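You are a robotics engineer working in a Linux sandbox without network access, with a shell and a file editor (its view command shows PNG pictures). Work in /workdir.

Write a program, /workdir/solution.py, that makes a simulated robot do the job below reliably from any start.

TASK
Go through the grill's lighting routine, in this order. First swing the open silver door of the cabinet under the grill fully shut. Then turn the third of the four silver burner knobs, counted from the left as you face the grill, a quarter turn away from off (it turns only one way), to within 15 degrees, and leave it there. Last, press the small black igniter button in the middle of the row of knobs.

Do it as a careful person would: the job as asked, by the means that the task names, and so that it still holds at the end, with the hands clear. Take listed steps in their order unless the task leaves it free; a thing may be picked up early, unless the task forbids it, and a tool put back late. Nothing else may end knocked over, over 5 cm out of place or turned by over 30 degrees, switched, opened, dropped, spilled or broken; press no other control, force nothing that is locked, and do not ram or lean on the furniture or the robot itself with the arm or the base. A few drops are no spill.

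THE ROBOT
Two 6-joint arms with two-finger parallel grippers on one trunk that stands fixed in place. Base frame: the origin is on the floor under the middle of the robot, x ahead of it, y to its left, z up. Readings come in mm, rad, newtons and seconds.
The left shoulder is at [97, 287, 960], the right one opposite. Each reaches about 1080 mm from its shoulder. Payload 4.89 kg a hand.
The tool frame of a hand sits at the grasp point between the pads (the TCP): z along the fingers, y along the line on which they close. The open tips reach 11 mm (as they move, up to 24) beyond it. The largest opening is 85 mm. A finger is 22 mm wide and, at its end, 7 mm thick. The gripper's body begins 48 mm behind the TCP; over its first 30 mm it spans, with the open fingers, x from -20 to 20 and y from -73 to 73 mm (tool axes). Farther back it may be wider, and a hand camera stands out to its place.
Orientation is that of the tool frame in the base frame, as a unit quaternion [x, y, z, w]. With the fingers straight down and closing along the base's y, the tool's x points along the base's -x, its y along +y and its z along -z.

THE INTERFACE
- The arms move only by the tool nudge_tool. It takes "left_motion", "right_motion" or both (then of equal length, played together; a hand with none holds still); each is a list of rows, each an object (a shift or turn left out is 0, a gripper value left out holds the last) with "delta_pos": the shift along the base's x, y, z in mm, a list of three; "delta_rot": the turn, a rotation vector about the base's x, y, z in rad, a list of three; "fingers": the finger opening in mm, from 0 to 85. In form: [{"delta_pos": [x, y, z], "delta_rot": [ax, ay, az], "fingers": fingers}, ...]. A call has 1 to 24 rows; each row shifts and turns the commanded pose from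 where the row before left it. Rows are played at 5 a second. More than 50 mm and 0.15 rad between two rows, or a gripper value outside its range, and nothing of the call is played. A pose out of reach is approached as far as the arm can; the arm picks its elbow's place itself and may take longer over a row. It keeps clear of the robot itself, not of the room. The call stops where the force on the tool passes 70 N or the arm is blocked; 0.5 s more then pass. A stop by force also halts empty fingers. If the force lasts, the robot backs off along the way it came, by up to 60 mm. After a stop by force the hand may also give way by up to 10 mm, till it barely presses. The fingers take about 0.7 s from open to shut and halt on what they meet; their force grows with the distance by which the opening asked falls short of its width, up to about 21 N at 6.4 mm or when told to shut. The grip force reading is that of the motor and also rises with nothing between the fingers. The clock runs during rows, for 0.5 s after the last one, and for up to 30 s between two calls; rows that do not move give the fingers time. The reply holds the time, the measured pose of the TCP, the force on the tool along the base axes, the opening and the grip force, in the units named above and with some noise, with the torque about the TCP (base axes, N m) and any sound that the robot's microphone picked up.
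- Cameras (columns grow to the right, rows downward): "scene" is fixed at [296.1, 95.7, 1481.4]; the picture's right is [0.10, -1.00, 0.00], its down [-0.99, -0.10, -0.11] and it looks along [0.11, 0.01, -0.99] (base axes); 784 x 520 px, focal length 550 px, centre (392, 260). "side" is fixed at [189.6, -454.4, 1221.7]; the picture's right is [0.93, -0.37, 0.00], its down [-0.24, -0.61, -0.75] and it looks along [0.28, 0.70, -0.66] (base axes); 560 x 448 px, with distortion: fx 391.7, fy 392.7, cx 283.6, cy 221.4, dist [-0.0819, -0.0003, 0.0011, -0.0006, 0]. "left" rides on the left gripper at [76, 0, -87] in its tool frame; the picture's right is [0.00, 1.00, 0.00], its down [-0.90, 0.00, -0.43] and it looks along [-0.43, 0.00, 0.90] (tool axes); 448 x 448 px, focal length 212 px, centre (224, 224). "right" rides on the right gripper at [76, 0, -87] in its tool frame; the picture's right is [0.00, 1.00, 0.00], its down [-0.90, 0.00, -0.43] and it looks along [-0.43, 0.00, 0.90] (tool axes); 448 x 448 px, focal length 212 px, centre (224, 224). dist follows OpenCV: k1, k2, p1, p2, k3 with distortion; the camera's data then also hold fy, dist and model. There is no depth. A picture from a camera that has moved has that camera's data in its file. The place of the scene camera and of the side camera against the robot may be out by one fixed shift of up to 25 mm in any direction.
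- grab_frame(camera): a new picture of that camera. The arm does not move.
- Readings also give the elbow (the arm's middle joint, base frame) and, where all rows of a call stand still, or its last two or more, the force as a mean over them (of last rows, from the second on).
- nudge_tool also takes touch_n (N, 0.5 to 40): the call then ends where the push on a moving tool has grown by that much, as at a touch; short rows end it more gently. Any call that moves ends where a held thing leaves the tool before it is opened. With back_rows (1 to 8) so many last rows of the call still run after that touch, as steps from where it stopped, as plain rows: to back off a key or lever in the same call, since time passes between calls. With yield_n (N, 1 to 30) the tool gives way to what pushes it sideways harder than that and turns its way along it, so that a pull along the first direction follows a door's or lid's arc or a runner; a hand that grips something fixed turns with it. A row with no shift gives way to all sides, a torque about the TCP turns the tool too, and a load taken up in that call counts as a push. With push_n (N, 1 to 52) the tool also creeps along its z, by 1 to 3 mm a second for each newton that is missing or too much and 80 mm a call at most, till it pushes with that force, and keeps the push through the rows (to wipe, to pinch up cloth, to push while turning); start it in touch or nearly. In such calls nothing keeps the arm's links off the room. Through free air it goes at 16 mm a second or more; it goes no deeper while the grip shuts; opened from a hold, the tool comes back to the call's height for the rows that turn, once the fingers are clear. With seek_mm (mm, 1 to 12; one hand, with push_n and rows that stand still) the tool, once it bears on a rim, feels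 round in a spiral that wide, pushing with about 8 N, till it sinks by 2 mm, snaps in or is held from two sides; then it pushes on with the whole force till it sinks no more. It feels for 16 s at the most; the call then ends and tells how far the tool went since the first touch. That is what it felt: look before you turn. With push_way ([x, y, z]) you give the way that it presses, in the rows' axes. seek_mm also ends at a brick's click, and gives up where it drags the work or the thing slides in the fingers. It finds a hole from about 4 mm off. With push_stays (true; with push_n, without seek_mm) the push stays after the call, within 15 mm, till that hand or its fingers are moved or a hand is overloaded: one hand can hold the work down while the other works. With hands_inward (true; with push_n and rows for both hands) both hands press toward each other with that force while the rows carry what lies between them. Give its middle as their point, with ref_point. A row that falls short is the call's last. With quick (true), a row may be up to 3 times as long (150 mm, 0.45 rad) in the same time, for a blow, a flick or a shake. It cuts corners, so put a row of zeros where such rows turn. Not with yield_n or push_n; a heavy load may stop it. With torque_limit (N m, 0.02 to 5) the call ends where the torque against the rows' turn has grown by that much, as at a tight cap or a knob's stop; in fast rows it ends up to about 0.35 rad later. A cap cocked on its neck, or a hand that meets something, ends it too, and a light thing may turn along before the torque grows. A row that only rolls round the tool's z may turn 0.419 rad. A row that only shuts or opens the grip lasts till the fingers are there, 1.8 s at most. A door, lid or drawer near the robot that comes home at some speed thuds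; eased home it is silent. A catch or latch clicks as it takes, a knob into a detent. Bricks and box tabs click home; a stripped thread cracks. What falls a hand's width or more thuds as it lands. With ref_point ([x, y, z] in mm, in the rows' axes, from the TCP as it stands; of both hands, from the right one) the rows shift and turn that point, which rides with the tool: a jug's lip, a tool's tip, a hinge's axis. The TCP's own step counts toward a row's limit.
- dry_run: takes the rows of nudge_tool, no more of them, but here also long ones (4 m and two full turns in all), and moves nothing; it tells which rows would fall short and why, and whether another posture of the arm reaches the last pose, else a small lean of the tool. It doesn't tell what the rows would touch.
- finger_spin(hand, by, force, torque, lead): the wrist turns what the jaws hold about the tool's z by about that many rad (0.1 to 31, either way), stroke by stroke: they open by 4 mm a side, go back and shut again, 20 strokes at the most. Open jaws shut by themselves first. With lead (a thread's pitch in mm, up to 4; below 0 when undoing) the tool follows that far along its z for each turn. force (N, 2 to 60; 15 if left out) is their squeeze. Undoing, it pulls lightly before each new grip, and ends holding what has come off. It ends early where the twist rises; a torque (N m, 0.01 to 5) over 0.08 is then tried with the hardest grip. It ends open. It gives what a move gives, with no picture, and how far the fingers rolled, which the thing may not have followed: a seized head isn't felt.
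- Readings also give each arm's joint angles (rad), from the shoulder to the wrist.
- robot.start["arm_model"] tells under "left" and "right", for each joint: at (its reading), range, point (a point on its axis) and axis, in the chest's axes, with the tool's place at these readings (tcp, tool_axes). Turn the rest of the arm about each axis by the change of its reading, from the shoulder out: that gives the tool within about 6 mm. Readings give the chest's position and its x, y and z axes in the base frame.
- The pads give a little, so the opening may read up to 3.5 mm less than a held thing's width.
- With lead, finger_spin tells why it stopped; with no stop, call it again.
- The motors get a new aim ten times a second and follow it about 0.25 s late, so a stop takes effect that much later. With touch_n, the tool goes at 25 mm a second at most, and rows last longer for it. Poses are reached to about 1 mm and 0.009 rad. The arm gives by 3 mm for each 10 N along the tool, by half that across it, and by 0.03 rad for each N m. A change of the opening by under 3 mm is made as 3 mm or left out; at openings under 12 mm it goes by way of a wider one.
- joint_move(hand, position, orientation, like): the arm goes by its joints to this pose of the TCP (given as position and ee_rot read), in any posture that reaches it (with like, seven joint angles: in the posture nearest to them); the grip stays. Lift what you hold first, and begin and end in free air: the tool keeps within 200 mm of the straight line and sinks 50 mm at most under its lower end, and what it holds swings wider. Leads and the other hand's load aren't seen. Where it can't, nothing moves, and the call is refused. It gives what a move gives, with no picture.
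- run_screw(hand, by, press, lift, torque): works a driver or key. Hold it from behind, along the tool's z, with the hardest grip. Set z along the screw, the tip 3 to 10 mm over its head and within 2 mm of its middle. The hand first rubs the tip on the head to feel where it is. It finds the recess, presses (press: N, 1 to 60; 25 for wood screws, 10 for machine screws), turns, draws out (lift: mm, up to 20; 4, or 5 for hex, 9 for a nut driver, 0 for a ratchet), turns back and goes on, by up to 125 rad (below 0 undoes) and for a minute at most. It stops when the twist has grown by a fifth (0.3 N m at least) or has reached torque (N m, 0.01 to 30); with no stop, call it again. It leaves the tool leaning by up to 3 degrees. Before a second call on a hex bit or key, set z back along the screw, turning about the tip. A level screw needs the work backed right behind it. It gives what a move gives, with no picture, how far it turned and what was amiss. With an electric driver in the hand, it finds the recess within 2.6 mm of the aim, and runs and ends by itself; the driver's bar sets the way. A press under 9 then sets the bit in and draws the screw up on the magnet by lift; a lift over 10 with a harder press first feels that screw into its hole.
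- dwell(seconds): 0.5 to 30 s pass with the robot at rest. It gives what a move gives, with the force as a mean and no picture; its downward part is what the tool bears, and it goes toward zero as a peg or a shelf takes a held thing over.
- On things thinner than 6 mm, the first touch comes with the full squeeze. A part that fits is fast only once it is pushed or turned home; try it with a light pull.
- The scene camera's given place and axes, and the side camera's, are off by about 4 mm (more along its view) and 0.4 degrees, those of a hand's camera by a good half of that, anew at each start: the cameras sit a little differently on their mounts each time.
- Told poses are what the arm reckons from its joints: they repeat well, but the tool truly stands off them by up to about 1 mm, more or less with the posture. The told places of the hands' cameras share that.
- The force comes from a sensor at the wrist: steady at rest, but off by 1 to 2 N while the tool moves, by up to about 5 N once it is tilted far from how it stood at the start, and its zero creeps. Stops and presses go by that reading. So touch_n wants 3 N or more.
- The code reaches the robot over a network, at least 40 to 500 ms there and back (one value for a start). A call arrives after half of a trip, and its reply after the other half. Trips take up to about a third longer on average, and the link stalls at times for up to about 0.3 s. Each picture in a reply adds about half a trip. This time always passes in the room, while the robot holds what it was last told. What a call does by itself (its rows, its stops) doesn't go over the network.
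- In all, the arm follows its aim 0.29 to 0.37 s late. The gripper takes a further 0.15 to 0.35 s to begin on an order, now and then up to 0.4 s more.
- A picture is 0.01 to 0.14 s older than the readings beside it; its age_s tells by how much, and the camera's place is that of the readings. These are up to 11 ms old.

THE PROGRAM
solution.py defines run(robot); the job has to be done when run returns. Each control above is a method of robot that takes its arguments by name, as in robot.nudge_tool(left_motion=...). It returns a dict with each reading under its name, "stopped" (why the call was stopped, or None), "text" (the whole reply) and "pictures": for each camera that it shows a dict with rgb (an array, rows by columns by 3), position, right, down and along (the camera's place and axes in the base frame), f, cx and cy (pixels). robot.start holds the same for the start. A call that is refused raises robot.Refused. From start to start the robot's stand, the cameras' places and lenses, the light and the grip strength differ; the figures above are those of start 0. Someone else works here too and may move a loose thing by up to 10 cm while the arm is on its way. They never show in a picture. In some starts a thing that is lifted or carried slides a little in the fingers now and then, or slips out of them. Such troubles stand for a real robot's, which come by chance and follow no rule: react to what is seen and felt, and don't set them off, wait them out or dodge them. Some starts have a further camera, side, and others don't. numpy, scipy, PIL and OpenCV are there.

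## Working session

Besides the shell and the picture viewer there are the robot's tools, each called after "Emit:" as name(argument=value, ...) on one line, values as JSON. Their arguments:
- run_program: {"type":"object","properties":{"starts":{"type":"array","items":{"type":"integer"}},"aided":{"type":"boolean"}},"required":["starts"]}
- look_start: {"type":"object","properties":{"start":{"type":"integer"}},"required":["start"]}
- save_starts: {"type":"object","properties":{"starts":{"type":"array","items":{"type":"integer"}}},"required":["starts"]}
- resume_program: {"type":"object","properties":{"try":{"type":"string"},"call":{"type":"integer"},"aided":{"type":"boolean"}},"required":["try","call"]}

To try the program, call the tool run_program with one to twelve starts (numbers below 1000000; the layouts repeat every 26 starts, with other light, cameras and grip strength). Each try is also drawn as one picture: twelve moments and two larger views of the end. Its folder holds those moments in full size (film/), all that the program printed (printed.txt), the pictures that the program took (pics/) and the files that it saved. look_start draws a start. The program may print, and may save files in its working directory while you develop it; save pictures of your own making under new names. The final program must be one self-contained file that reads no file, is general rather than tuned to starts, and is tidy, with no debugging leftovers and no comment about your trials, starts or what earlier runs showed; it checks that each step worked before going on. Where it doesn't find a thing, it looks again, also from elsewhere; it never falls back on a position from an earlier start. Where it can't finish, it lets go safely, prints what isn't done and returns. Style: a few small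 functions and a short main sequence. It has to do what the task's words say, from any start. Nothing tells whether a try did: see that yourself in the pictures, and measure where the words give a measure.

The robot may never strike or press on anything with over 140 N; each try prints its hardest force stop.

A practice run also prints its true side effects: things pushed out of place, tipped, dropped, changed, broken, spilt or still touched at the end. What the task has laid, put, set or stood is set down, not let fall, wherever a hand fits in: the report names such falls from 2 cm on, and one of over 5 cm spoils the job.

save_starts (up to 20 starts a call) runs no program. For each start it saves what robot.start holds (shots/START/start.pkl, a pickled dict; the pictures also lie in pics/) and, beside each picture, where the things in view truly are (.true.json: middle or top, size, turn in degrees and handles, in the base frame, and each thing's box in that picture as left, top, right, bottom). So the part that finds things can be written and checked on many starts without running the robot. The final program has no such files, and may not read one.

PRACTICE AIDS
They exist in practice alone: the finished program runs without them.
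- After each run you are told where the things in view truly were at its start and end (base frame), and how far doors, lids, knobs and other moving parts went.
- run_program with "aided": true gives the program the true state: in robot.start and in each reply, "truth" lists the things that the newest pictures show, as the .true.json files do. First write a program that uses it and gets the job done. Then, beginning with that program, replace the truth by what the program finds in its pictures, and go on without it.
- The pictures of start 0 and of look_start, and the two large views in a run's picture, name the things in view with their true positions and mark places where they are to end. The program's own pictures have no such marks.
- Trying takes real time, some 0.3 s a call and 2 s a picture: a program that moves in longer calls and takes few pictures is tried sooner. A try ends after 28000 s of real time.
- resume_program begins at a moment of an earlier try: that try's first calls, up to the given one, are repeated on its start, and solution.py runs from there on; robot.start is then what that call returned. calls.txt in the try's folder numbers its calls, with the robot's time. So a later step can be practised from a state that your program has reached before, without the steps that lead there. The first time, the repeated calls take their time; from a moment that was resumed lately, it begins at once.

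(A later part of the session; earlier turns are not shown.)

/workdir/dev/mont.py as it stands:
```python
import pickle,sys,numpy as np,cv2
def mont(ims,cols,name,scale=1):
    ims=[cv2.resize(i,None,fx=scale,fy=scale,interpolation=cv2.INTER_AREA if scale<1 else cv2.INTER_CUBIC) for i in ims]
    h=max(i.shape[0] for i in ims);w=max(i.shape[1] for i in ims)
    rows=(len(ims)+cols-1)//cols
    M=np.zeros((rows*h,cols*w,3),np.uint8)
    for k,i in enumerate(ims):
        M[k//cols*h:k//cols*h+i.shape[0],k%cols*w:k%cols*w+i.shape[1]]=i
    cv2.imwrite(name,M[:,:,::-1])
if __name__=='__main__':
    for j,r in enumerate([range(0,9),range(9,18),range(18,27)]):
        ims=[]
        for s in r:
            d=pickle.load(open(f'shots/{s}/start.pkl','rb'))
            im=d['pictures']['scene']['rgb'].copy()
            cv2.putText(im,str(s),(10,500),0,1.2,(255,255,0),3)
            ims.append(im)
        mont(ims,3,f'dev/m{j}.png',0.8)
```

View /workdir/dev/a.png

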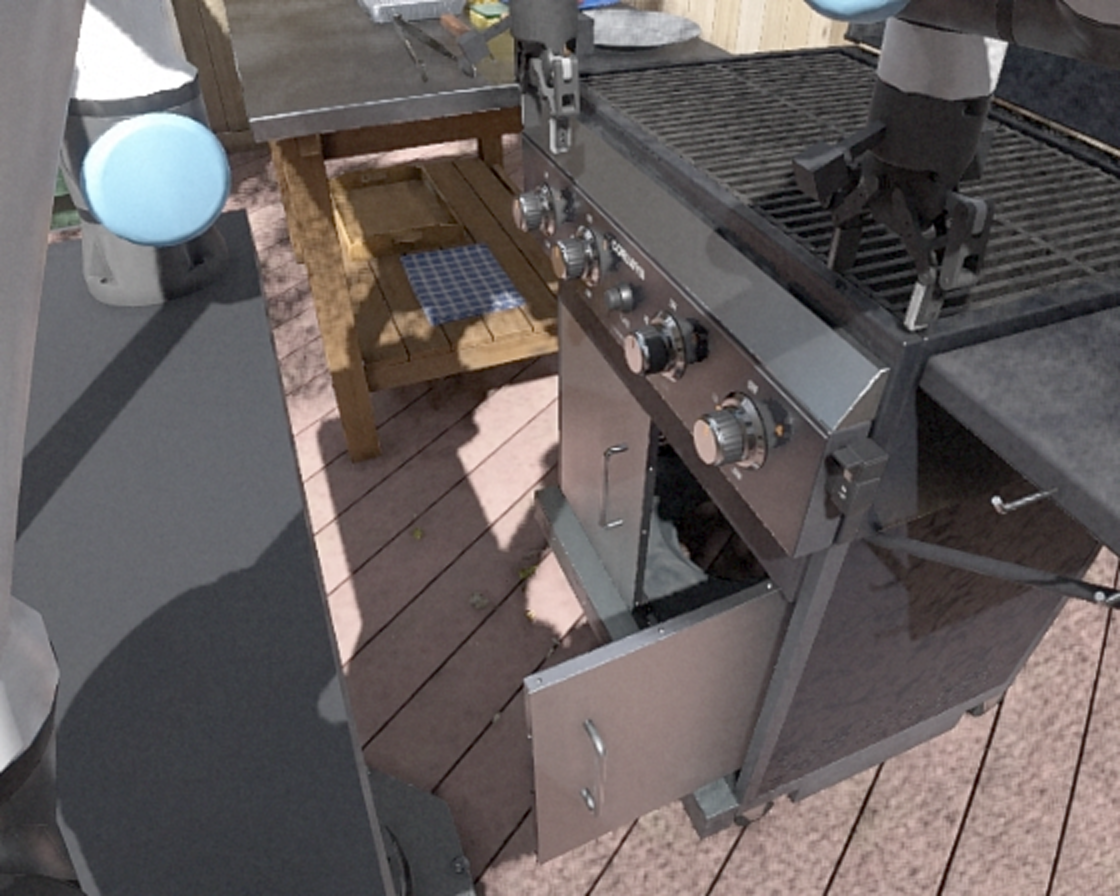

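View /workdir/dev/b.png

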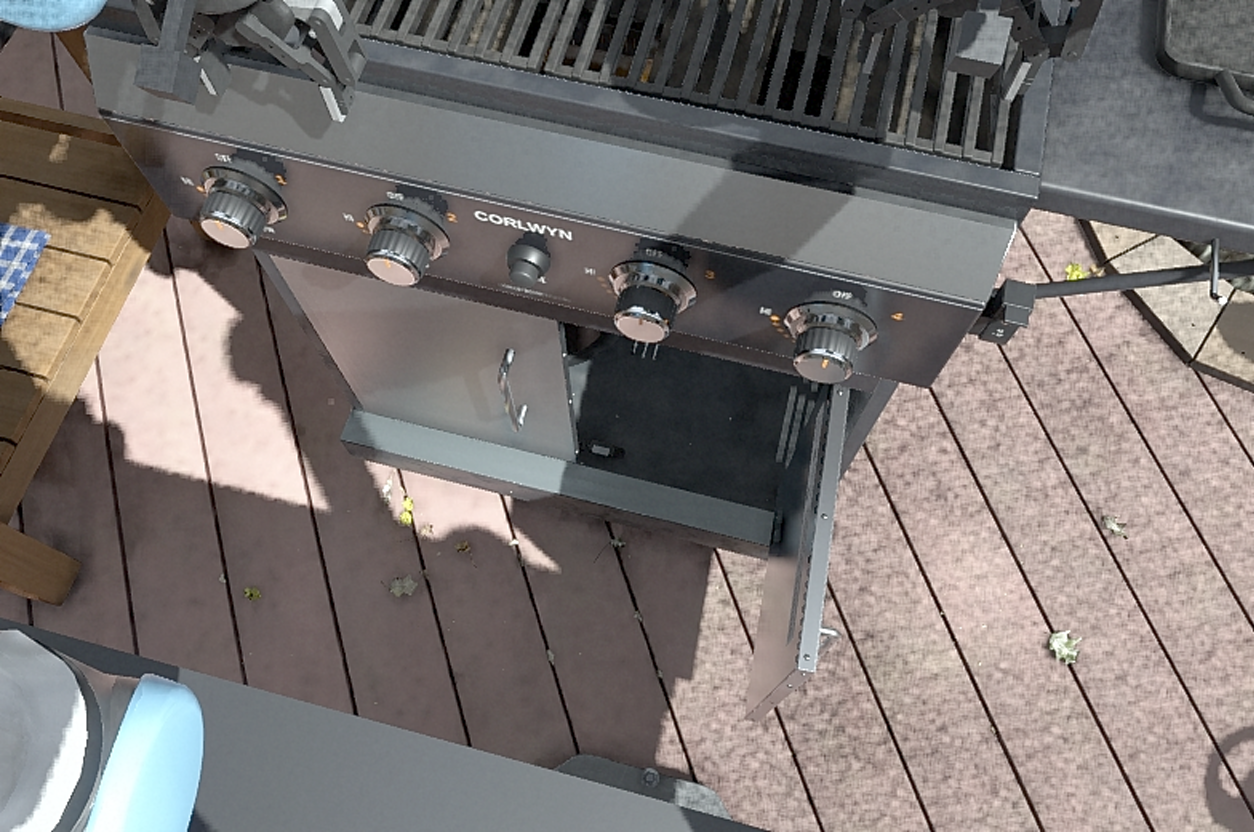

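```bash
cd /workdir; cat > dev/kin.py <<'E'
import pickle,numpy as np
from scipy.spatial.transform import Rotation as Rot
D=pickle.load(open('/workdir/shots/0/start.pkl','rb'))
AM=D['arm_model']
def fk(hand,q):
    m=AM[hand];R=np.eye(3);t=np.array([0,0,960.]);pts=[];axs=[]
    for i in range(7):
        p=np.array(m['point'][i]);a=np.array(m['axis'][i])
        pts.append(R@p+t);axs.append(R@a)
        if i==2: continue
        Ri=Rot.from_rotvec(a/np.linalg.norm(a)*(q[i]-m['at'][i])).as_matrix()
        t=t+R@(p-Ri@p);R=R@Ri
    return R@np.array(m['tcp'])+t,R@np.array(m['tool_axes']).T,np.array(pts),np.array(axs)
def ik(hand,p,R,q):
    q=np.array(q,float)
    for _ in range(100):
        P,Q,pts,axs=fk(hand,q)
        e=np.r_[(p-P)/300,Rot.from_matrix(R@Q.T).as_rotvec()]
        if np.abs(e).max()<1e-4:break
        J=np.vstack([np.cross(axs,P-pts).T/300,axs.T])
        dq=J.T@np.linalg.solve(J@J.T+1e-4*np.eye(6),e)
        q+=dq*min(1,0.2/np.abs(dq).max())
    return q,np.abs(e).max()
def tool(yaw,pitch,roll=0):
    """fingers point along heading yaw, pitch degrees below level; roll 0: camera underneath"""
    base=np.array([[0,0,1],[0,1,0],[-1,0,0.]])
    return Rot.from_euler('ZYX',[yaw,pitch,roll],degrees=True).as_matrix()@base
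def boxd(P,lo,hi):
    return np.linalg.norm(np.maximum(0,np.maximum(np.array(lo)-P,P-np.array(hi))),axis=-1)
def caps(hand,q):
    P,R,pts,axs=fk(hand,q)
    s=1 if hand=='right' else -1
    n=axs[1]*s
    return {'upper':(pts[1],pts[3]+n*131,55),'elbow':(pts[3]-n*50,pts[3]+n*150,58),'fore':(pts[3],pts[4],42),'w1':(pts[4]-n*30,pts[5],42),'w2':(pts[5]-(pts[6]-pts[5])*.3,pts[6],42),
      'w3':(pts[6]-R[:,2]*30,P-R[:,2]*100,45),'cam':(P+R@[76,0,-87],P+R@[76,0,-100],25)}
def clear(hand,q,off=(0,0)):
    o=np.array([*off,0])
    B={'plate':([-200,-560,770],[165,560,800]),'ped':([-100,-100,0],[100,100,800]),
       'panel':(o+[544,-115,665],o+[700,615,825]),'knobs':(o+[503,-40,715],o+[544,540,780]),'box':(o+[590,-130,560],o+[1100,630,897]),
       'shelf':(o+[610,-480,840],o+[1100,-100,900])}
    out={}
    for k,(a,b,r) in caps(hand,q).items():
        S=a+np.linspace(0,1,30)[:,None]*(b-a)
        for n,(lo,hi) in B.items():
            d=boxd(S,lo,hi).min()-r
            if n not in out or d<out[n][0]: out[n]=(int(d),k)
    return out
def path(hand,way,off=(0,0),q=None,verbose=True):
    q=np.array(AM[hand]['at']) if q is None else q
    for p,R in way:
        P,Q,_,_=fk(hand,q);rv=Rot.from_matrix(R@Q.T).as_rotvec();worst={};mx=0;me=0
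        n=max(3,int(np.linalg.norm(p-P)/25),int(np.linalg.norm(rv)/.07))
        for s in np.linspace(0,1,n+1)[1:]:
            q2,e=ik(hand,P+s*(np.array(p)-P),Rot.from_rotvec(rv*s).as_matrix()@Q,q);mx=max(mx,np.abs(q2-q).max());q=q2;me=max(me,e)
            for k,v in clear(hand,q,off).items():
                if k not in worst or v[0]<worst[k][0]: worst[k]=v
        rg=np.array(AM[hand]['range'])
        lim=np.delete(np.minimum(q-rg[:,0],rg[:,1]-q),2).min()
        if verbose: print(np.round(p),np.round(q,2),'lim %.2f step %.2f err %.3f'%(lim,mx,me),{k:v for k,v in worst.items() if v[0]<90})
    return q
E
cat > dev/p1.py <<'E'
from kin import *
print(np.round(tool(0,90),2))
for off in [(0,0),(100,-100)]:
  o=np.array([*off,0])
  print('LEFT',off)
  path('left',[(np.array([514,407,980]),tool(0,90)),(np.array([400,250,950]),tool(0,90)),(np.array([380,200,820]),tool(0,45)),(np.array([400,200,760]),tool(0,0)),(o+[440,142,748],tool(0,0)),(o+[520,142,748],tool(0,0)),(o+[520,142,748],tool(0,0,-90)),(o+[520,142,748],tool(0,0,0)),(o+[520,142,748],tool(0,0,90)),(o+[520,142,748],tool(0,0,179))],off)
  print('RIGHT')
  H=o+[608,-50,0]
  def dp(a,pitch,yaw=None,r=230,z=505):
      t=np.radians(a)
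      return (H+[-r*np.sin(t)-30*np.cos(t),r*np.cos(t)-30*np.sin(t),z],tool(a if yaw is None else yaw,pitch))
  path('right',[(np.array([613,-59,980]),tool(0,90)),(np.array([380,-200,950]),tool(0,90)),(o+[380,-200,650],tool(45,60)),dp(115,45,80),dp(93,45,70),dp(70,40,60),dp(45,35,45),dp(20,30,25),dp(0,30,10)],off)
E
cd dev; python3 p1.py
```

```text
[[-1.  0.  0.]
 [ 0.  1.  0.]
 [-0.  0. -1.]]
LEFT (0, 0)
[514 407 980] [-0.27 -0.05  0.    2.05  2.    1.57 -0.27] lim 0.81 step 0.09 err 0.000 {}
[400 250 950] [ 0.1  -0.22  0.    2.27  2.06  1.57  0.1 ] lim 0.59 step 0.07 err 0.000 {}
[380 200 820] [0.45 0.62 0.   2.76 4.12 1.88 0.33] lim 0.10 step 0.25 err 0.000 {'plate': (72, 'cam')}
[400 200 760] [ 0.56  1.52  0.    2.23  5.32  2.13 -0.  ] lim -0.56 step 0.19 err 0.000 {'plate': (-42, 'w2'), 'ped': (61, 'w2')}
[440 142 748] [ 0.66  1.44  0.    2.07  5.08  2.23 -0.  ] lim -0.32 step 0.09 err 0.000 {'plate': (32, 'w3'), 'ped': (37, 'w2')}
[520 142 748] [ 0.52  1.41  0.    1.97  4.95  2.09 -0.  ] lim -0.19 step 0.06 err 0.000 {'plate': (86, 'w2'), 'ped': (61, 'w2'), 'panel': (79, 'w3'), 'knobs': (38, 'w3')}
[520 142 748] [0.52 1.41 0.   1.97 4.95 2.09 1.57] lim -0.19 step 0.07 err 0.000 {'panel': (79, 'w3'), 'knobs': (38, 'w3')}
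[520 142 748] [ 0.52  1.41  0.    1.97  4.95  2.09 -0.  ] lim -0.19 step 0.07 err 0.000 {'panel': (79, 'w3'), 'knobs': (38, 'w3')}
[520 142 748] [ 0.52  1.41  0.    1.97  4.95  2.09 -1.57] lim -0.19 step 0.07 err 0.000 {'panel': (79, 'w3'), 'knobs': (38, 'w3')}
[520 142 748] [ 0.52  1.41  0.    1.97  4.95  2.09 -3.12] lim -0.19 step 0.07 err 0.000 {'panel': (79, 'w3'), 'knobs': (38, 'w3')}
RIGHT
[613 -59 980] [0.37 0.42 0.   1.47 1.9  1.57 0.37] lim 1.39 step 0.05 err 0.000 {}
[ 380 -200  950] [ 0.25 -0.19  0.    2.25  2.06  1.57  0.25] lim 0.61 step 0.09 err 0.000 {}
[ 380 -200  650] [ 0.    1.18  0.    2.66  4.22  1.21 -0.71] lim 0.20 step 0.21 err 0.000 {'plate': (-8, 'w2')}
[ 412. -174.  505.] [-0.18  1.47  0.    2.26  3.73  0.79 -1.58] lim 0.48 step 0.10 err 0.000 {'plate': (-30, 'w2'), 'shelf': (88, 'elbow')}
[380. -92. 505.] [ 0.12  1.6   0.    2.19  4.22  0.89 -0.95] lim 0.35 step 0.22 err 0.000 {'plate': (68, 'w2'), 'shelf': (73, 'elbow')}
[382.   0. 505.] [ 0.45  1.62  0.    1.99  4.39  1.13 -0.41] lim 0.34 step 0.20 err 0.000 {'shelf': (75, 'elbow')}
[424.  91. 505.] [ 0.71  1.6   0.    1.72  4.28  1.51 -0.04] lim 0.35 step 0.11 err 0.000 {'ped': (69, 'w2')}
[501. 156. 505.] [0.85 1.64 0.   1.36 4.01 1.92 0.21] lim 0.31 step 0.09 err 0.000 {'plate': (81, 'upper'), 'ped': (73, 'w2')}
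[578. 180. 505.] [0.86 1.69 0.   1.06 3.69 2.15 0.39] lim 0.26 step 0.12 err 0.000 {'plate': (62, 'elbow'), 'ped': (78, 'upper'), 'panel': (75, 'w3'), 'knobs': (73, 'fore'), 'box': (52, 'w3')}
LEFT (100, -100)
[514 407 980] [-0.27 -0.05  0.    2.05  2.    1.57 -0.27] lim 0.81 step 0.09 err 0.000 {}
[400 250 950] [ 0.1  -0.22  0.    2.27  2.06  1.57  0.1 ] lim 0.59 step 0.07 err 0.000 {}
[380 200 820] [0.45 0.62 0.   2.76 4.12 1.88 0.33] lim 0.10 step 0.25 err 0.000 {'plate': (72, 'cam')}
[400 200 760] [ 0.56  1.52  0.    2.23  5.32  2.13 -0.  ] lim -0.56 step 0.19 err 0.000 {'plate': (-42, 'w2'), 'ped': (61, 'w2')}
[540  42 748] [ 0.7   1.38  0.    1.74  4.69  2.28 -0.  ] lim 0.07 step 0.09 err 0.000 {'plate': (36, 'w3'), 'ped': (45, 'w2')}
[620  42 748] [ 0.6   1.39  0.    1.6   4.57  2.17 -0.  ] lim 0.20 step 0.05 err 0.000 {'panel': (79, 'w3'), 'knobs': (38, 'w3')}
[620  42 748] [0.6  1.39 0.   1.6  4.57 2.17 1.57] lim 0.20 step 0.07 err 0.000 {'panel': (79, 'w3'), 'knobs': (38, 'w3')}
[620  42 748] [ 0.6   1.39  0.    1.6   4.57  2.17 -0.  ] lim 0.20 step 0.07 err 0.000 {'panel': (79, 'w3'), 'knobs': (38, 'w3')}
[620  42 748] [ 0.6   1.39  0.    1.6   4.57  2.17 -1.57] lim 0.20 step 0.07 err 0.000 {'panel': (79, 'w3'), 'knobs': (38, 'w3')}
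[620  42 748] [ 0.6   1.39  0.    1.6   4.57  2.17 -3.12] lim -0.07 step 0.07 err 0.000 {'panel': (79, 'w3'), 'knobs': (38, 'w3')}
RIGHT
[613 -59 980] [0.37 0.42 0.   1.47 1.9  1.57 0.37] lim 1.39 step 0.05 err 0.000 {}
[ 380 -200  950] [ 0.25 -0.19  0.    2.25  2.06  1.57  0.25] lim 0.61 step 0.09 err 0.000 {}
[ 480 -300  650] [-0.31  0.97  0.    2.53  3.76  1.11 -1.03] lim 0.33 step 0.16 err 0.000 {'plate': (53, 'w1')}
[ 512. -274.  505.] [-0.38  1.3   0.    2.12  3.22  0.81 -1.85] lim 0.65 step 0.10 err 0.000 {'plate': (53, 'w1')}
[ 480. -192.  505.] [-0.19  1.45  0.    2.16  3.77  0.8  -1.35] lim 0.50 step 0.19 err 0.000 {}
[ 482. -100.  505.] [ 0.08  1.57  0.    2.01  4.18  0.89 -0.75] lim 0.38 step 0.20 err 0.000 {}
[524.  -9. 505.] [ 0.37  1.6   0.    1.76  4.28  1.24 -0.24] lim 0.35 step 0.15 err 0.000 {}
[601.  56. 505.] [0.58 1.64 0.   1.42 4.11 1.69 0.07] lim 0.31 step 0.09 err 0.000 {'plate': (89, 'upper')}
[678.  80. 505.] [0.63 1.68 0.   1.12 3.81 1.96 0.24] lim 0.27 step 0.11 err 0.000 {'plate': (77, 'upper'), 'panel': (75, 'w3'), 'box': (52, 'w3')}
```

```bash
cd /workdir/dev; cat > p2.py <<'E'
from kin import *
rng=np.random.default_rng(0)
def sols(hand,p,R):
    rg=np.array(AM[hand]['range']);out=[]
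    for _ in range(40):
        q,e=ik(hand,np.array(p,float),R,rng.uniform(rg[:,0],rg[:,1]))
        if e>1e-3: continue
        mid=rg.mean(1);q=(q-mid+np.pi)%(2*np.pi)-np.pi+mid
        if not any(np.abs(q-o).max()<.05 for o in out): out.append(q)
    return [(q,np.delete(np.minimum(q-rg[:,0],rg[:,1]-q),2).min()) for q in out]
if __name__=='__main__':
  for off in [(0,0),(0,-50),(100,-100)]:
    o=np.array([*off,0])
    for hand in ['left','right']:
        for nm,p in [('pre',[460,142,748]),('knob',[520,142,748]),('btn',[500,250,748])]:
            for q,l in sols(hand,o+p,tool(0,0)):
                if l>-.3: print(off,hand,nm,np.round(q,2),'%.2f'%l,{k:v for k,v in clear(hand,q,off).items() if v[0]<90})
E
python3 p2.py
```

```text
(0, 0) left pre [ 0.62  1.44  0.    2.05 -1.23  2.19 -0.  ] -0.08 {'plate': (79, 'w3'), 'ped': (55, 'w2')}
(0, 0) left pre [ 0.62  0.85  0.    2.36  1.65 -2.19 -3.14] -0.09 {'plate': (29, 'w1'), 'ped': (82, 'w2')}
(0, 0) left pre [ 0.62  0.85  0.    2.36  1.65 -2.19  3.14] -0.09 {'plate': (29, 'w1'), 'ped': (82, 'w2')}
(0, 0) left knob [ 0.52  1.41  0.    1.97 -1.33  2.09 -0.  ] -0.18 {'panel': (79, 'w3'), 'knobs': (38, 'w3')}
(0, 0) left knob [ 0.52  0.85  0.    2.27  1.55 -2.09 -3.14] -0.09 {'plate': (71, 'w2'), 'panel': (79, 'w3'), 'knobs': (38, 'w3')}
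(0, 0) left knob [ 0.52  0.85  0.    2.27  1.55 -2.09  3.14] -0.09 {'plate': (71, 'w2'), 'panel': (79, 'w3'), 'knobs': (38, 'w3')}
(0, 0) left btn [ 0.17  0.9   0.    2.52  1.85 -1.74 -3.14] -0.09 {'plate': (57, 'w2'), 'knobs': (58, 'w3')}
(0, 0) left btn [ 0.17  1.51  0.    2.17 -1.03  1.74  0.  ] 0.12 {'knobs': (58, 'w3'), 'box': (78, 'elbow')}
(0, 0) right pre [ 1.07  1.45  0.    1.31  4.33  2.64 -0.  ] 0.33 {'plate': (79, 'w3'), 'ped': (55, 'w2')}
(0, 0) right pre [ 1.07  1.02  0.    1.57  1.02 -2.64  3.14] -0.09 {'plate': (29, 'w1'), 'ped': (82, 'w2')}
(0, 0) right knob [ 0.98  1.47  0.    1.24  4.28  2.55 -0.  ] 0.42 {'panel': (79, 'w3'), 'knobs': (38, 'w3')}
(0, 0) right knob [ 0.98  1.05  0.    1.5   0.98 -2.55  3.14] -0.09 {'plate': (71, 'w2'), 'panel': (79, 'w3'), 'knobs': (38, 'w3')}
(0, 0) right btn [ 1.09  1.2   0.    1.11  0.74 -2.66  3.14] -0.09 {'plate': (57, 'w2'), 'knobs': (58, 'w3')}
(0, 0) right btn [ 1.09  1.62  0.    0.8   3.98  2.66 -0.  ] 0.31 {'plate': (82, 'elbow'), 'ped': (83, 'elbow'), 'knobs': (58, 'w3')}
(0, -50) left pre [ 0.75  0.85  0.    2.24  1.52 -2.32  3.14] -0.09 {'plate': (29, 'w1'), 'ped': (75, 'w2')}
(0, -50) left pre [ 0.75  0.85  0.    2.24  1.52 -2.32 -3.14] -0.09 {'plate': (29, 'w1'), 'ped': (75, 'w2')}
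(0, -50) left pre [ 0.75  1.4   0.    1.95  4.92  2.32 -0.  ] -0.15 {'plate': (79, 'w3'), 'ped': (45, 'w2')}
(0, -50) left knob [ 0.64  1.39  0.    1.88  4.83  2.21 -0.  ] -0.07 {'panel': (78, 'w3'), 'knobs': (37, 'w3')}
(0, -50) left knob [ 0.64  0.86  0.    2.16  1.45 -2.21 -3.14] -0.09 {'plate': (71, 'w2'), 'panel': (79, 'w3'), 'knobs': (38, 'w3')}
(0, -50) left knob [ 0.64  0.86  0.    2.16  1.45 -2.21  3.14] -0.09 {'plate': (71, 'w2'), 'panel': (79, 'w3'), 'knobs': (38, 'w3')}
(0, -50) left btn [ 0.37  0.87  0.    2.43  1.72 -1.94 -3.14] -0.09 {'plate': (57, 'w2'), 'knobs': (58, 'w3')}
(0, -50) left btn [ 0.37  1.46  0.    2.1  -1.15  1.94 -0.  ] -0.00 {'knobs': (58, 'w3')}
(0, -50) right pre [ 1.02  1.41  0.    1.47  4.46  2.59 -0.  ] 0.31 {'plate': (79, 'w3'), 'ped': (45, 'w2')}
(0, -50) right pre [ 1.02  0.97  0.    1.73  1.12 -2.59  3.14] -0.09 {'plate': (29, 'w1'), 'ped': (75, 'w2')}
(0, -50) right knob [0.93 1.43 0.   1.41 4.4  2.5  0.  ] 0.36 {'panel': (79, 'w3'), 'knobs': (38, 'w3')}
(0, -50) right knob [ 0.93  0.99  0.    1.66  1.08 -2.5   3.14] -0.09 {'plate': (71, 'w2'), 'panel': (79, 'w3'), 'knobs': (38, 'w3')}
(0, -50) right btn [ 1.05  1.12  0.    1.32  0.86 -2.63  3.14] -0.09 {'plate': (57, 'w2'), 'knobs': (58, 'w3')}
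(0, -50) right btn [ 1.05  1.53  0.    1.04  4.14  2.63 -0.  ] 0.34 {'knobs': (58, 'w3')}
(100, -100) left pre [ 0.68  0.9   0.    1.97  1.3  -2.25 -3.14] -0.09 {}
(100, -100) left pre [ 0.67  1.38  0.    1.71  4.66  2.25 -0.  ] 0.10 {}
(100, -100) left pre [ 0.68  0.9   0.    1.97  1.3  -2.25  3.14] -0.09 {}
(100, -100) left knob [ 0.6   0.93  0.    1.86  1.22 -2.17 -3.14] -0.09 {'panel': (79, 'w3'), 'knobs': (38, 'w3')}
(100, -100) left knob [ 0.6   1.39  0.    1.6   4.57  2.17 -0.  ] 0.20 {'panel': (79, 'w3'), 'knobs': (38, 'w3')}
(100, -100) left btn [ 0.4   0.86  0.    2.13  1.43 -1.97 -3.14] -0.09 {'knobs': (58, 'w3')}
(100, -100) left btn [ 0.4   1.39  0.    1.85  4.81  1.97 -0.  ] -0.05 {'knobs': (58, 'w3')}
(100, -100) right pre [0.81 1.41 0.   1.5  4.47 2.38 0.  ] 0.29 {}
(100, -100) right pre [ 0.81  0.96  0.    1.75  1.14 -2.38 -3.14] -0.09 {}
(100, -100) right knob [ 0.73  0.99  0.    1.65  1.07 -2.3  -3.14] -0.09 {'panel': (79, 'w3'), 'knobs': (38, 'w3')}
(100, -100) right knob [0.73 1.43 0.   1.39 4.39 2.3  0.  ] 0.37 {'panel': (79, 'w3'), 'knobs': (38, 'w3')}
(100, -100) right btn [0.88 1.52 0.   1.07 4.16 2.45 0.  ] 0.44 {'knobs': (58, 'w3')}
(100, -100) right btn [ 0.88  1.11  0.    1.35  0.88 -2.45  3.14] -0.09 {'knobs': (58, 'w3')}
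(100, -100) right btn [ 0.88  1.11  0.    1.35  0.88 -2.45 -3.14] -0.09 {'knobs': (58, 'w3')}
```

```bash
cd /workdir/dev; cat > p3.py <<'E'
from kin import *
A=np.array
for off in [(0,0)]:
  o=np.array([*off,0])
  print('LEFT',off)
  path('left',[(A([514,407,1000]),tool(0,90)),(A([420,450,1000]),tool(0,90)),(A([420,400,950]),tool(-20,50))],off)
  print('RIGHT')
  path('right',[(A([613,-59,1000]),tool(0,90)),(A([420,-150,950]),tool(20,60)),(A([400,0,920]),tool(10,50)),(A([400,150,900]),tool(0,45)),(A([420,150,830]),tool(0,25)),(A([450,142,748]),tool(0,0)),(A([450,250,748]),tool(0,0)),(A([420,150,830]),tool(0,25)),(A([400,-100,800]),tool(0,70))],off)
E
python3 p3.py
cat > base.py <<'E'
import pickle
import numpy as np
from scipy.spatial.transform import Rotation as Rot

def tool(yaw,pitch,roll=0):
    base=np.array([[0,0,1],[0,1,0],[-1,0,0.]])
    return Rot.from_euler('ZYX',[yaw,pitch,roll],degrees=True).as_matrix()@base
class Arm:
    def __init__(s,robot,side):
        s.robot,s.side,s.last=robot,side,robot.start
    @property
    def p(s): return np.array(s.last[s.side+'_position'])
    @property
    def R(s): return Rot.from_quat(s.last[s.side+'_ee_rot']).as_matrix()
    def go(s,way,step=35,turn=.12,fingers=None,**kw):
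        p,R=s.p,s.R;rows=[]
        for P,Q in way:
            P=np.array(P,float);rv=Rot.from_matrix(Q@R.T).as_rotvec()
            n=int(max(1,np.ceil(np.linalg.norm(P-p)/step),np.ceil(np.linalg.norm(rv)/turn)))
            row={'delta_pos':((P-p)/n).tolist(),'delta_rot':(rv/n).tolist()}
            if fingers is not None: row['fingers']=fingers
            rows+=[row]*n;p,R=P,Q
        for i in range(0,len(rows),24):
            s.last=s.robot.nudge_tool(**{s.side+'_motion':rows[i:i+24]},**kw)
            r=s.last
            print('go',np.round(p),'->',s.p,'rot err %.3f'%Rot.from_matrix(R@s.R.T).magnitude(),'F',r[s.side+'_wrist_force'],'T',r[s.side+'_torque'],'open',r[s.side+'_opening'],'q',r[s.side+'_joint angles'],'t',r['time_s'],r['stopped'],[k for k in r if not k.startswith(('left','right','chest','time','stopped','text'))],list(r.get('pictures',[])))
            if s.last['stopped']: print(r['text']);break
        return s.last
SHOTS=[]
def shot(robot,c):
    r=robot.grab_frame(camera=c);SHOTS.append((c,r['pictures'][c]));pickle.dump(SHOTS,open('shots.pkl','wb'));return r
E
cat base.py - > ../solution.py <<'E'
def run(robot):
    L,R=Arm(robot,'left'),Arm(robot,'right')
    L.go([([L.p[0],L.p[1],1000],tool(0,90)),([420,450,1000],tool(0,90)),([420,400,950],tool(-20,50))]);print(L.last['text'])
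    print(shot(robot,'left')['text'])
    L.go([([420,500,1000],tool(0,90))])
    R.go([([R.p[0],R.p[1],1000],tool(0,90)),([420,-150,950],tool(20,60))]);shot(robot,'right')
    for w in [([400,0,920],tool(10,50)),([400,150,900],tool(0,45)),([420,150,830],tool(0,25)),([450,142,748],tool(0,0)),([450,250,748],tool(0,0))]:
        R.go([w]);shot(robot,'right')
    shot(robot,'side');shot(robot,'scene')
    R.go([([420,150,830],tool(0,25)),([400,-100,800],tool(0,70))]);shot(robot,'right')
E
```

```text
LEFT (0, 0)
[ 514  407 1000] [-0.27 -0.07  0.    2.02  1.94  1.57 -0.27] lim 0.85 step 0.08 err 0.000 {}
[ 420  450 1000] [-0.46 -0.33  0.    2.21  1.88  1.57 -0.46] lim 0.65 step 0.07 err 0.000 {}
[420 400 950] [-0.82 -0.7   0.    2.75  2.37  0.94 -1.07] lim 0.11 step 0.08 err 0.000 {}
RIGHT
[ 613  -59 1000] [0.37 0.41 0.   1.44 1.85 1.57 0.37] lim 1.40 step 0.06 err 0.000 {}
[ 420 -150  950] [ 0.34 -0.15  0.    2.48  2.86  1.57 -0.01] lim 0.38 step 0.15 err 0.000 {}
[400   0 920] [0.81 0.25 0.   2.28 3.13 1.96 0.52] lim 0.58 step 0.10 err 0.000 {}
[400 150 900] [1.06 0.57 0.   1.85 2.87 2.23 0.9 ] lim 0.73 step 0.08 err 0.000 {}
[420 150 830] [1.1  0.92 0.   1.8  3.49 2.51 0.69] lim 0.46 step 0.16 err 0.000 {'plate': (12, 'w2'), 'ped': (20, 'w2')}
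[450 142 748] [ 1.08  1.45  0.    1.32  4.34  2.65 -0.  ] lim 0.32 step 0.15 err 0.000 {'plate': (-42, 'w2'), 'ped': (-6, 'w2')}
[450 250 748] [ 1.16  1.59  0.    0.87  4.03  2.73 -0.  ] lim 0.24 step 0.13 err 0.000 {'plate': (61, 'fore'), 'ped': (62, 'w2')}
[420 150 830] [1.1  0.92 0.   1.8  3.49 2.51 0.69] lim 0.46 step 0.24 err 0.000 {'plate': (-42, 'w2'), 'ped': (-5, 'w2')}
[ 400 -100  800] [0.56 0.34 0.   2.41 3.05 1.75 0.53] lim 0.45 step 0.09 err 0.000 {'plate': (32, 'w2'), 'ped': (39, 'w2')}
```

Emit:
run_program(starts=[0], aided=true)

```text
start 0: the program ran to its end; ended at 21 s after 19 calls; force stops 0; side effects: none; picture: runs/003_start0/film.png
truly, at the start (base frame, mm): right cabinet door middle [472.0, -56.0, 338.0], turned to 93.2 degrees (shut 0.0, open 115.0); third burner knob middle [527.0, 142.0, 748.0], turned to 0.0 degrees (shut 0.0, open 180.0); igniter button middle [534.0, 250.0, 748.0], slid to -0.0 (shut 0.0, open 5.0); battery cover middle [567.0, -134.0, 813.0], turned to -0.0 degrees (shut 0.0, open 100.0); second burner knob middle [527.0, 358.0, 748.0], turned to 0.0 degrees (shut 0.0, open 180.0); first burner knob middle [527.0, 508.0, 748.0], turned to 0.0 degrees (shut 0.0, open 180.0); fourth burner knob middle [527.0, -8.0, 748.0], turned to 0.0 degrees (shut 0.0, open 180.0); flame tent middle [850.0, -8.0, 816.0], turned -90.0 degrees; right cooking grate middle [850.0, 79.0, 889.0], turned -90.0 degrees; flame tent middle [850.0, 142.0, 816.0], turned -90.0 degrees; left cooking grate middle [850.0, 421.0, 889.0], turned -90.0 degrees; cast iron griddle middle [870.0, -280.0, 902.0], turned 0.0 degrees; flame tent middle [850.0, 358.0, 816.0], turned -90.0 degrees
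truly, at the end (base frame, mm): right cabinet door middle [472.0, -56.0, 338.0], turned to 93.2 degrees (shut 0.0, open 115.0); third burner knob middle [527.0, 142.0, 748.0], turned to 0.0 degrees (shut 0.0, open 180.0); igniter button middle [534.0, 250.0, 748.0], slid to -0.0 (shut 0.0, open 5.0); fourth burner knob middle [527.0, -8.0, 748.0], turned to 0.0 degrees (shut 0.0, open 180.0); battery cover middle [567.0, -134.0, 813.0], turned to -0.0 degrees (shut 0.0, open 100.0); first burner knob middle [527.0, 508.0, 748.0], turned to 0.0 degrees (shut 0.0, open 180.0); second burner knob middle [527.0, 358.0, 748.0], turned to 0.0 degrees (shut 0.0, open 180.0); wire brush middle [668.0, 870.0, 880.0], turned -88.0 degrees
truly, parts that move: right cabinet door turns from 0 (shut) to 115 (open) degrees: 93.2 at the start, 93.2 to 93.2 on the way, 93.2 at the end; third burner knob turns from 0 (shut) to 180 (open) degrees: 0 at the start, 0 to 0 on the way, 0 at the end; igniter button slides from 0 (shut) to 5 (open) mm: -0 at the start, -0 to -0 on the way, -0 at the end; battery cover turns from 0 (shut) to 100 (open) degrees: -0 at the start, -0 to -0 on the way, -0 at the end; second burner knob turns from 0 (shut) to 180 (open) degrees: 0 at the start, 0 to 0 on the way, 0 at the end; first burner knob turns from 0 (shut) to 180 (open) degrees: 0 at the start, 0 to 0 on the way, 0 at the end; fourth burner knob turns from 0 (shut) to 180 (open) degrees: 0 at the start, 0 to 0 on the way, 0 at the end
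, 2.7, -0.3] T [-0.31, -0.24, -0.18] open 85.1 q [-0.822, -0.695, 0.0, 2.749, 2.374, 0.935, -1.066] t 3.5 None ['truth', 'pictures'] []
time_s: 3.5
left_position: [420.6, 400.4, 950.6]
left_ee_rot: [0.164, 0.925, -0.059, 0.338]
left_wrist_force: [-2.1, 2.7, -0.3]
left_torque: [-0.31, -0.24, -0.18]
left_opening: 85.1
left_finger_force: 0.0
left_joint angles: [-0.822, -0.695, 0.0, 2.749, 2.374, 0.935, -1.066]
left_elbow: [-119.8, 216.0, 1287.1]
right_position: [613.1, -59.4, 917.0]
right_ee_rot: [0.0, 1.0, 0.0, -0.001]
right_wrist_force: [0.6, 0.2, -0.1]
right_torque: [-0.01, 0.08, -0.01]
right_opening: 85.1
right_finger_force: 0.1
right_joint angles: [0.374, 0.483, 0.0, 1.557, 2.037, 1.571, 0.374]
right_elbow: [241.0, -341.9, 1336.0]
left joints allow a turn about the tool's z of: [1.92, -4.014]
chest position: [-0.0, 0.0, 960.0]
chest axes: [[1.0, 0.0, 0.0], [0.0, 1.0, 0.0], [0.0, 0.0, 1.0]]
taken
go [ 420.  500. 1000.] -> [419.4 500.1 999.9] rot err 0.002 F [0.6, -0.1, -0.1] T [0.0, 0.07, -0.01] open 85.1 q [-0.592, -0.309, 0.0, 2.197, 1.887, 1.571, -0.592] t 6.1 None ['truth', 'pictures'] []
go [ 420. -150.  950.] -> [ 419.9 -149.3  950. ] rot err 0.005 F [-1.1, 1.5, 1.9] T [-0.2, -0.01, -0.09] open 85.1 q [0.34, -0.145, 0.0, 2.482, 2.864, 1.567, -0.009] t 8.8 None ['truth', 'pictures'] []
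go [400.   0. 920.] -> [3.992e+02 1.000e-01 9.203e+02] rot err 0.009 F [-0.9, 0.9, 3.6] T [-0.13, 0.2, -0.05] open 85.1 q [0.813, 0.251, 0.0, 2.278, 3.115, 1.96, 0.515] t 10.8 None ['truth', 'pictures'] []
go [400. 150. 900.] -> [400.3 150.4 899.5] rot err 0.007 F [-2.2, 0.9, 3.8] T [-0.05, 0.13, -0.02] open 85.1 q [1.056, 0.569, 0.0, 1.845, 2.876, 2.238, 0.899] t 12.8 None ['truth', 'pictures'] []
go [420. 150. 830.] -> [420.9 149.3 830.2] rot err 0.007 F [-1.9, 1.6, 5.3] T [-0.08, 0.53, -0.12] open 85.1 q [1.096, 0.911, 0.0, 1.799, 3.48, 2.505, 0.689] t 14.5 None ['truth', 'pictures'] []
go [450. 142. 748.] -> [420.8 149.4 830. ] rot err 0.437 F [-1.9, 1.6, 4.7] T [-0.06, 0.47, -0.13] open 85.1 q [1.096, 0.915, 0.0, 1.798, 3.485, 2.506, 0.689] t 15.6 None ['truth', 'pictures'] []
go [450. 250. 748.] -> [420.8 149.4 830. ] rot err 0.437 F [-1.9, 1.7, 4.8] T [-0.07, 0.48, -0.14] open 85.1 q [1.096, 0.915, 0.0, 1.798, 3.485, 2.506, 0.689] t 16.9 None ['truth', 'pictures'] []
go [ 400. -100.  800.] -> [399.1 -98.9 799.5] rot err 0.003 F [-0.6, 0.5, 1.5] T [-0.06, -0.01, 0.0] open 85.1 q [0.565, 0.344, 0.0, 2.407, 3.047, 1.756, 0.536] t 20.3 None ['truth', 'pictures'] []
```

```bash
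cd /workdir; ls runs/003_start0 runs/003_start0/pics; cat runs/003_start0/calls.txt | cut -c1-200; cat > dev/show.py <<'E'
import sys,pickle,numpy as np,cv2
sys.path.insert(0,'/workdir/dev')
from mont import mont
S=pickle.load(open(sys.argv[1]+'/shots.pkl','rb'))
idx=[int(a) for a in sys.argv[3].split(',')] if len(sys.argv)>3 else range(len(S))
mont([S[i][1]['rgb'][::-1,::-1] if S[i][0] in('left','right') else S[i][1]['rgb'] for i in idx],3 if len(idx)!=4 else 2,'/workdir/dev/a.png',float(sys.argv[2]))
E
python3 dev/show.py runs/003_start0 1.4 0,1,2,3,4,9
```

```text
runs/003_start0:
calls.txt
film
film.png
pics
printed.txt
shots.pkl
solution.py

runs/003_start0/pics:
000_left.json
000_left.png
000_right.json
000_right.png
000_scene.json
000_scene.png
000_side.json
000_side.png
002_left.json
002_left.png
006_right.json
006_right.png
008_right.json
008_right.png
011_right.json
011_right.png
013_right.json
013_right.png
015_right.json
015_right.png
017_right.json
017_right.png
018_side.json
018_side.png
019_scene.json
019_scene.png
021_right.json
021_right.png
1 3.5 s nudge_tool
2 3.7 s grab_frame
3 6.1 s nudge_tool
4 8.8 s nudge_tool
5 9.0 s grab_frame
6 10.8 s nudge_tool
7 11.0 s grab_frame
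8 12.8 s nudge_tool
9 13.0 s grab_frame
10 14.5 s nudge_tool
11 14.6 s grab_frame
12 15.6 s nudge_tool
13 15.8 s grab_frame
14 16.9 s nudge_tool
15 17.0 s grab_frame
16 17.2 s grab_frame
17 17.5 s grab_frame
18 20.3 s nudge_tool
19 20.4 s grab_frame
```

View /workdir/dev/a.png

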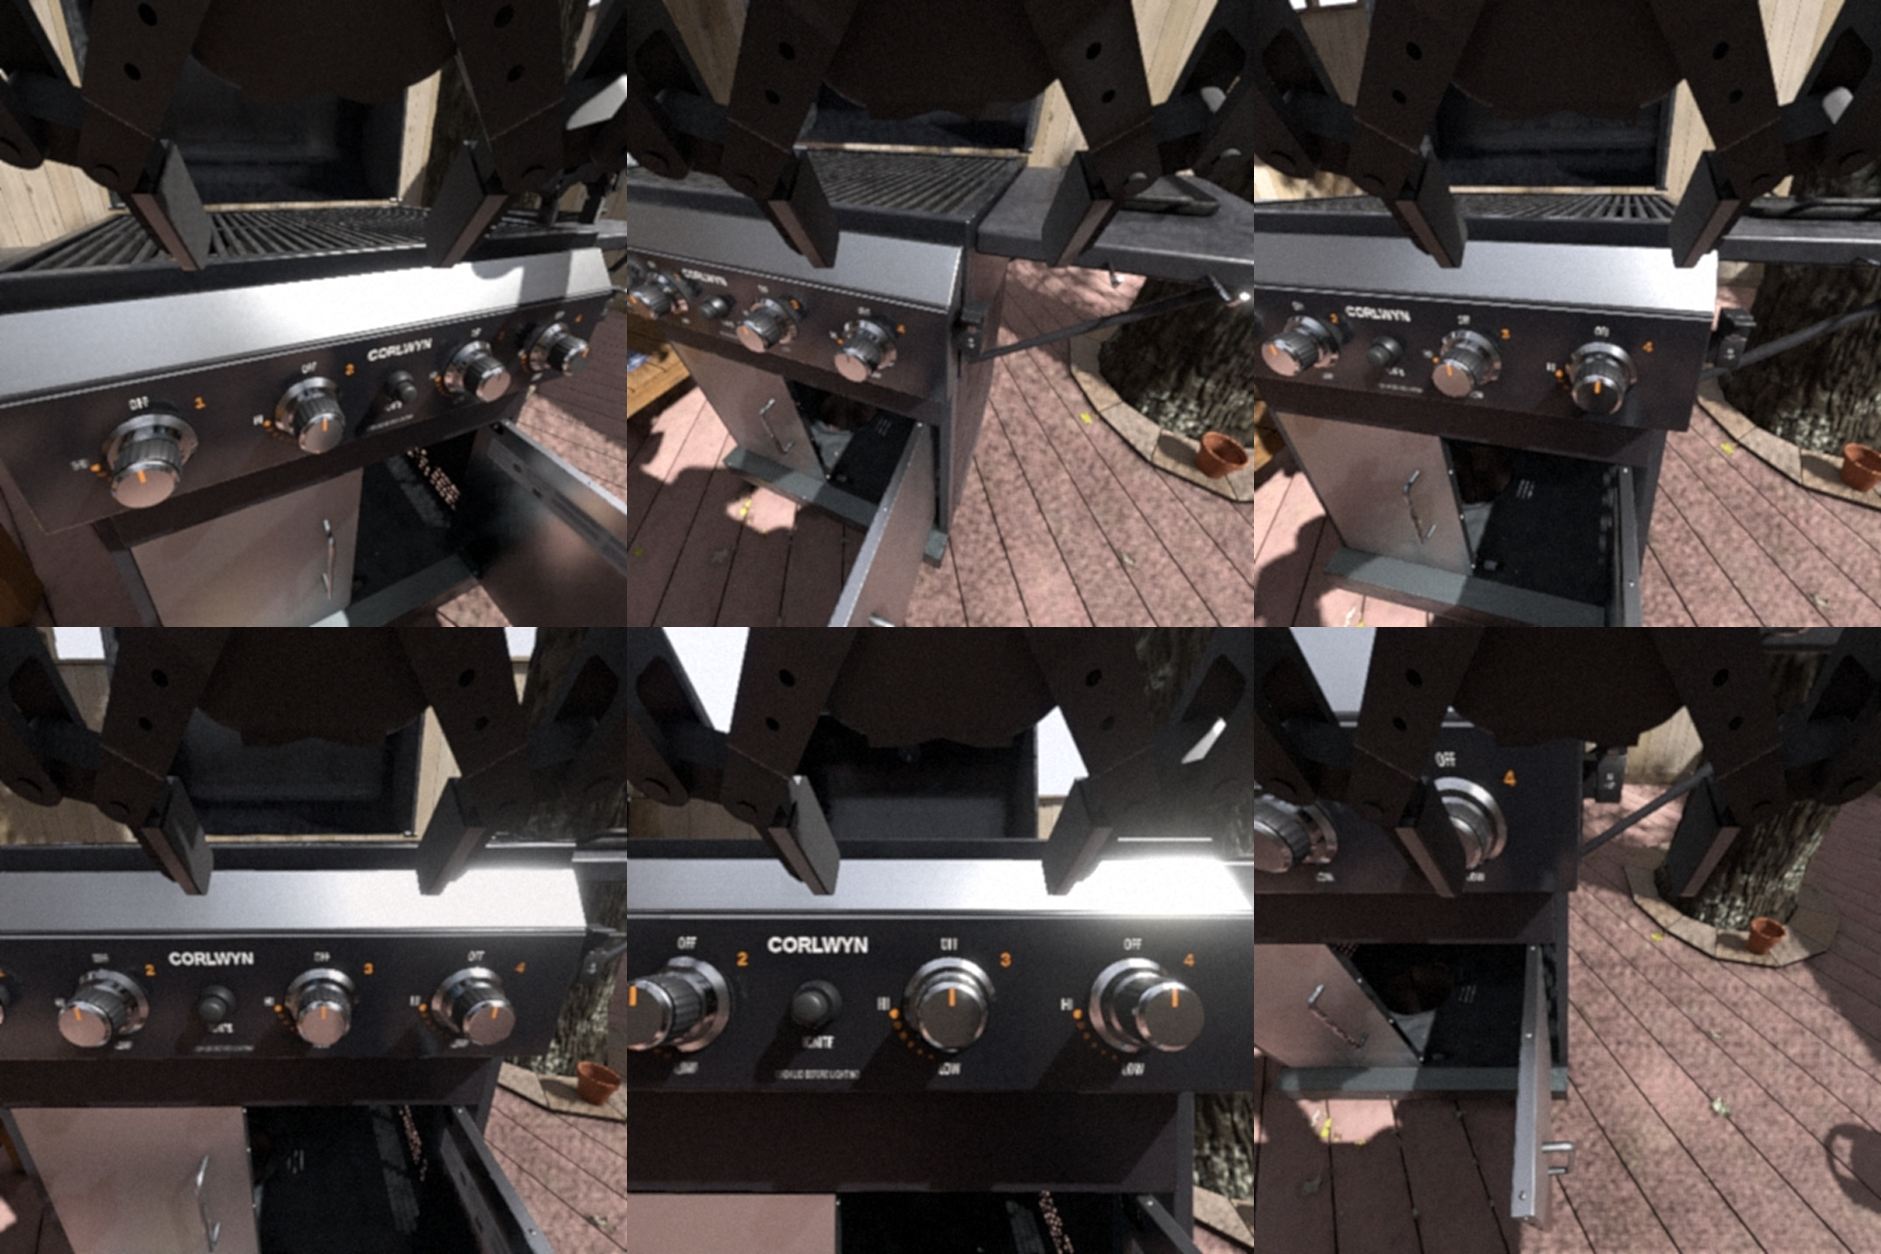

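```bash
cd /workdir; cat > dev/geo.py <<'E'
import sys,pickle,numpy as np,cv2
sys.path.insert(0,'/workdir/dev')
from mont import mont
def proj(p,X):
    d=np.asarray(X,float)-p['position'];z=d@p['along']
    return np.stack([p['cx']+p['f']*(d@p['right'])/z,p['cy']+p['f']*(d@p['down'])/z],-1)
def rect(p,O,U,V,us,vs):
    X=np.array(O)+us[None,:,None]*np.array(U)+vs[:,None,None]*np.array(V)
    uv=(proj(p,X)-.5).astype(np.float32)
    return cv2.remap(p['rgb'],uv[...,0],uv[...,1],cv2.INTER_CUBIC)
def grid(im,us,vs,step=10):
    im=(255*(im/255.)**.7).astype(np.uint8)
    for i,u in enumerate(us):
        if abs(u/step-round(u/step))<1e-6:
            for j,v in enumerate(vs):
                if abs(v/step-round(v/step))<1e-6: cv2.circle(im,(i,j),2 if u==0 or v==0 else 1,(0,255,0),-1)
    return im
if __name__=='__main__':
    S=pickle.load(open('runs/003_start0/shots.pkl','rb'))
    us=np.arange(-140,70,.25);vs=np.arange(-80,80,.25)
    ims=[]
    for i in (4,3):
        for x in (544,504):
            ims.append(grid(rect(S[i][1],[x,142,748],[0,-1,0],[0,0,-1],us,vs),us,vs))
    mont(ims,2,'dev/a.png')
E
python3 dev/geo.py
```

```text
(no output)
```

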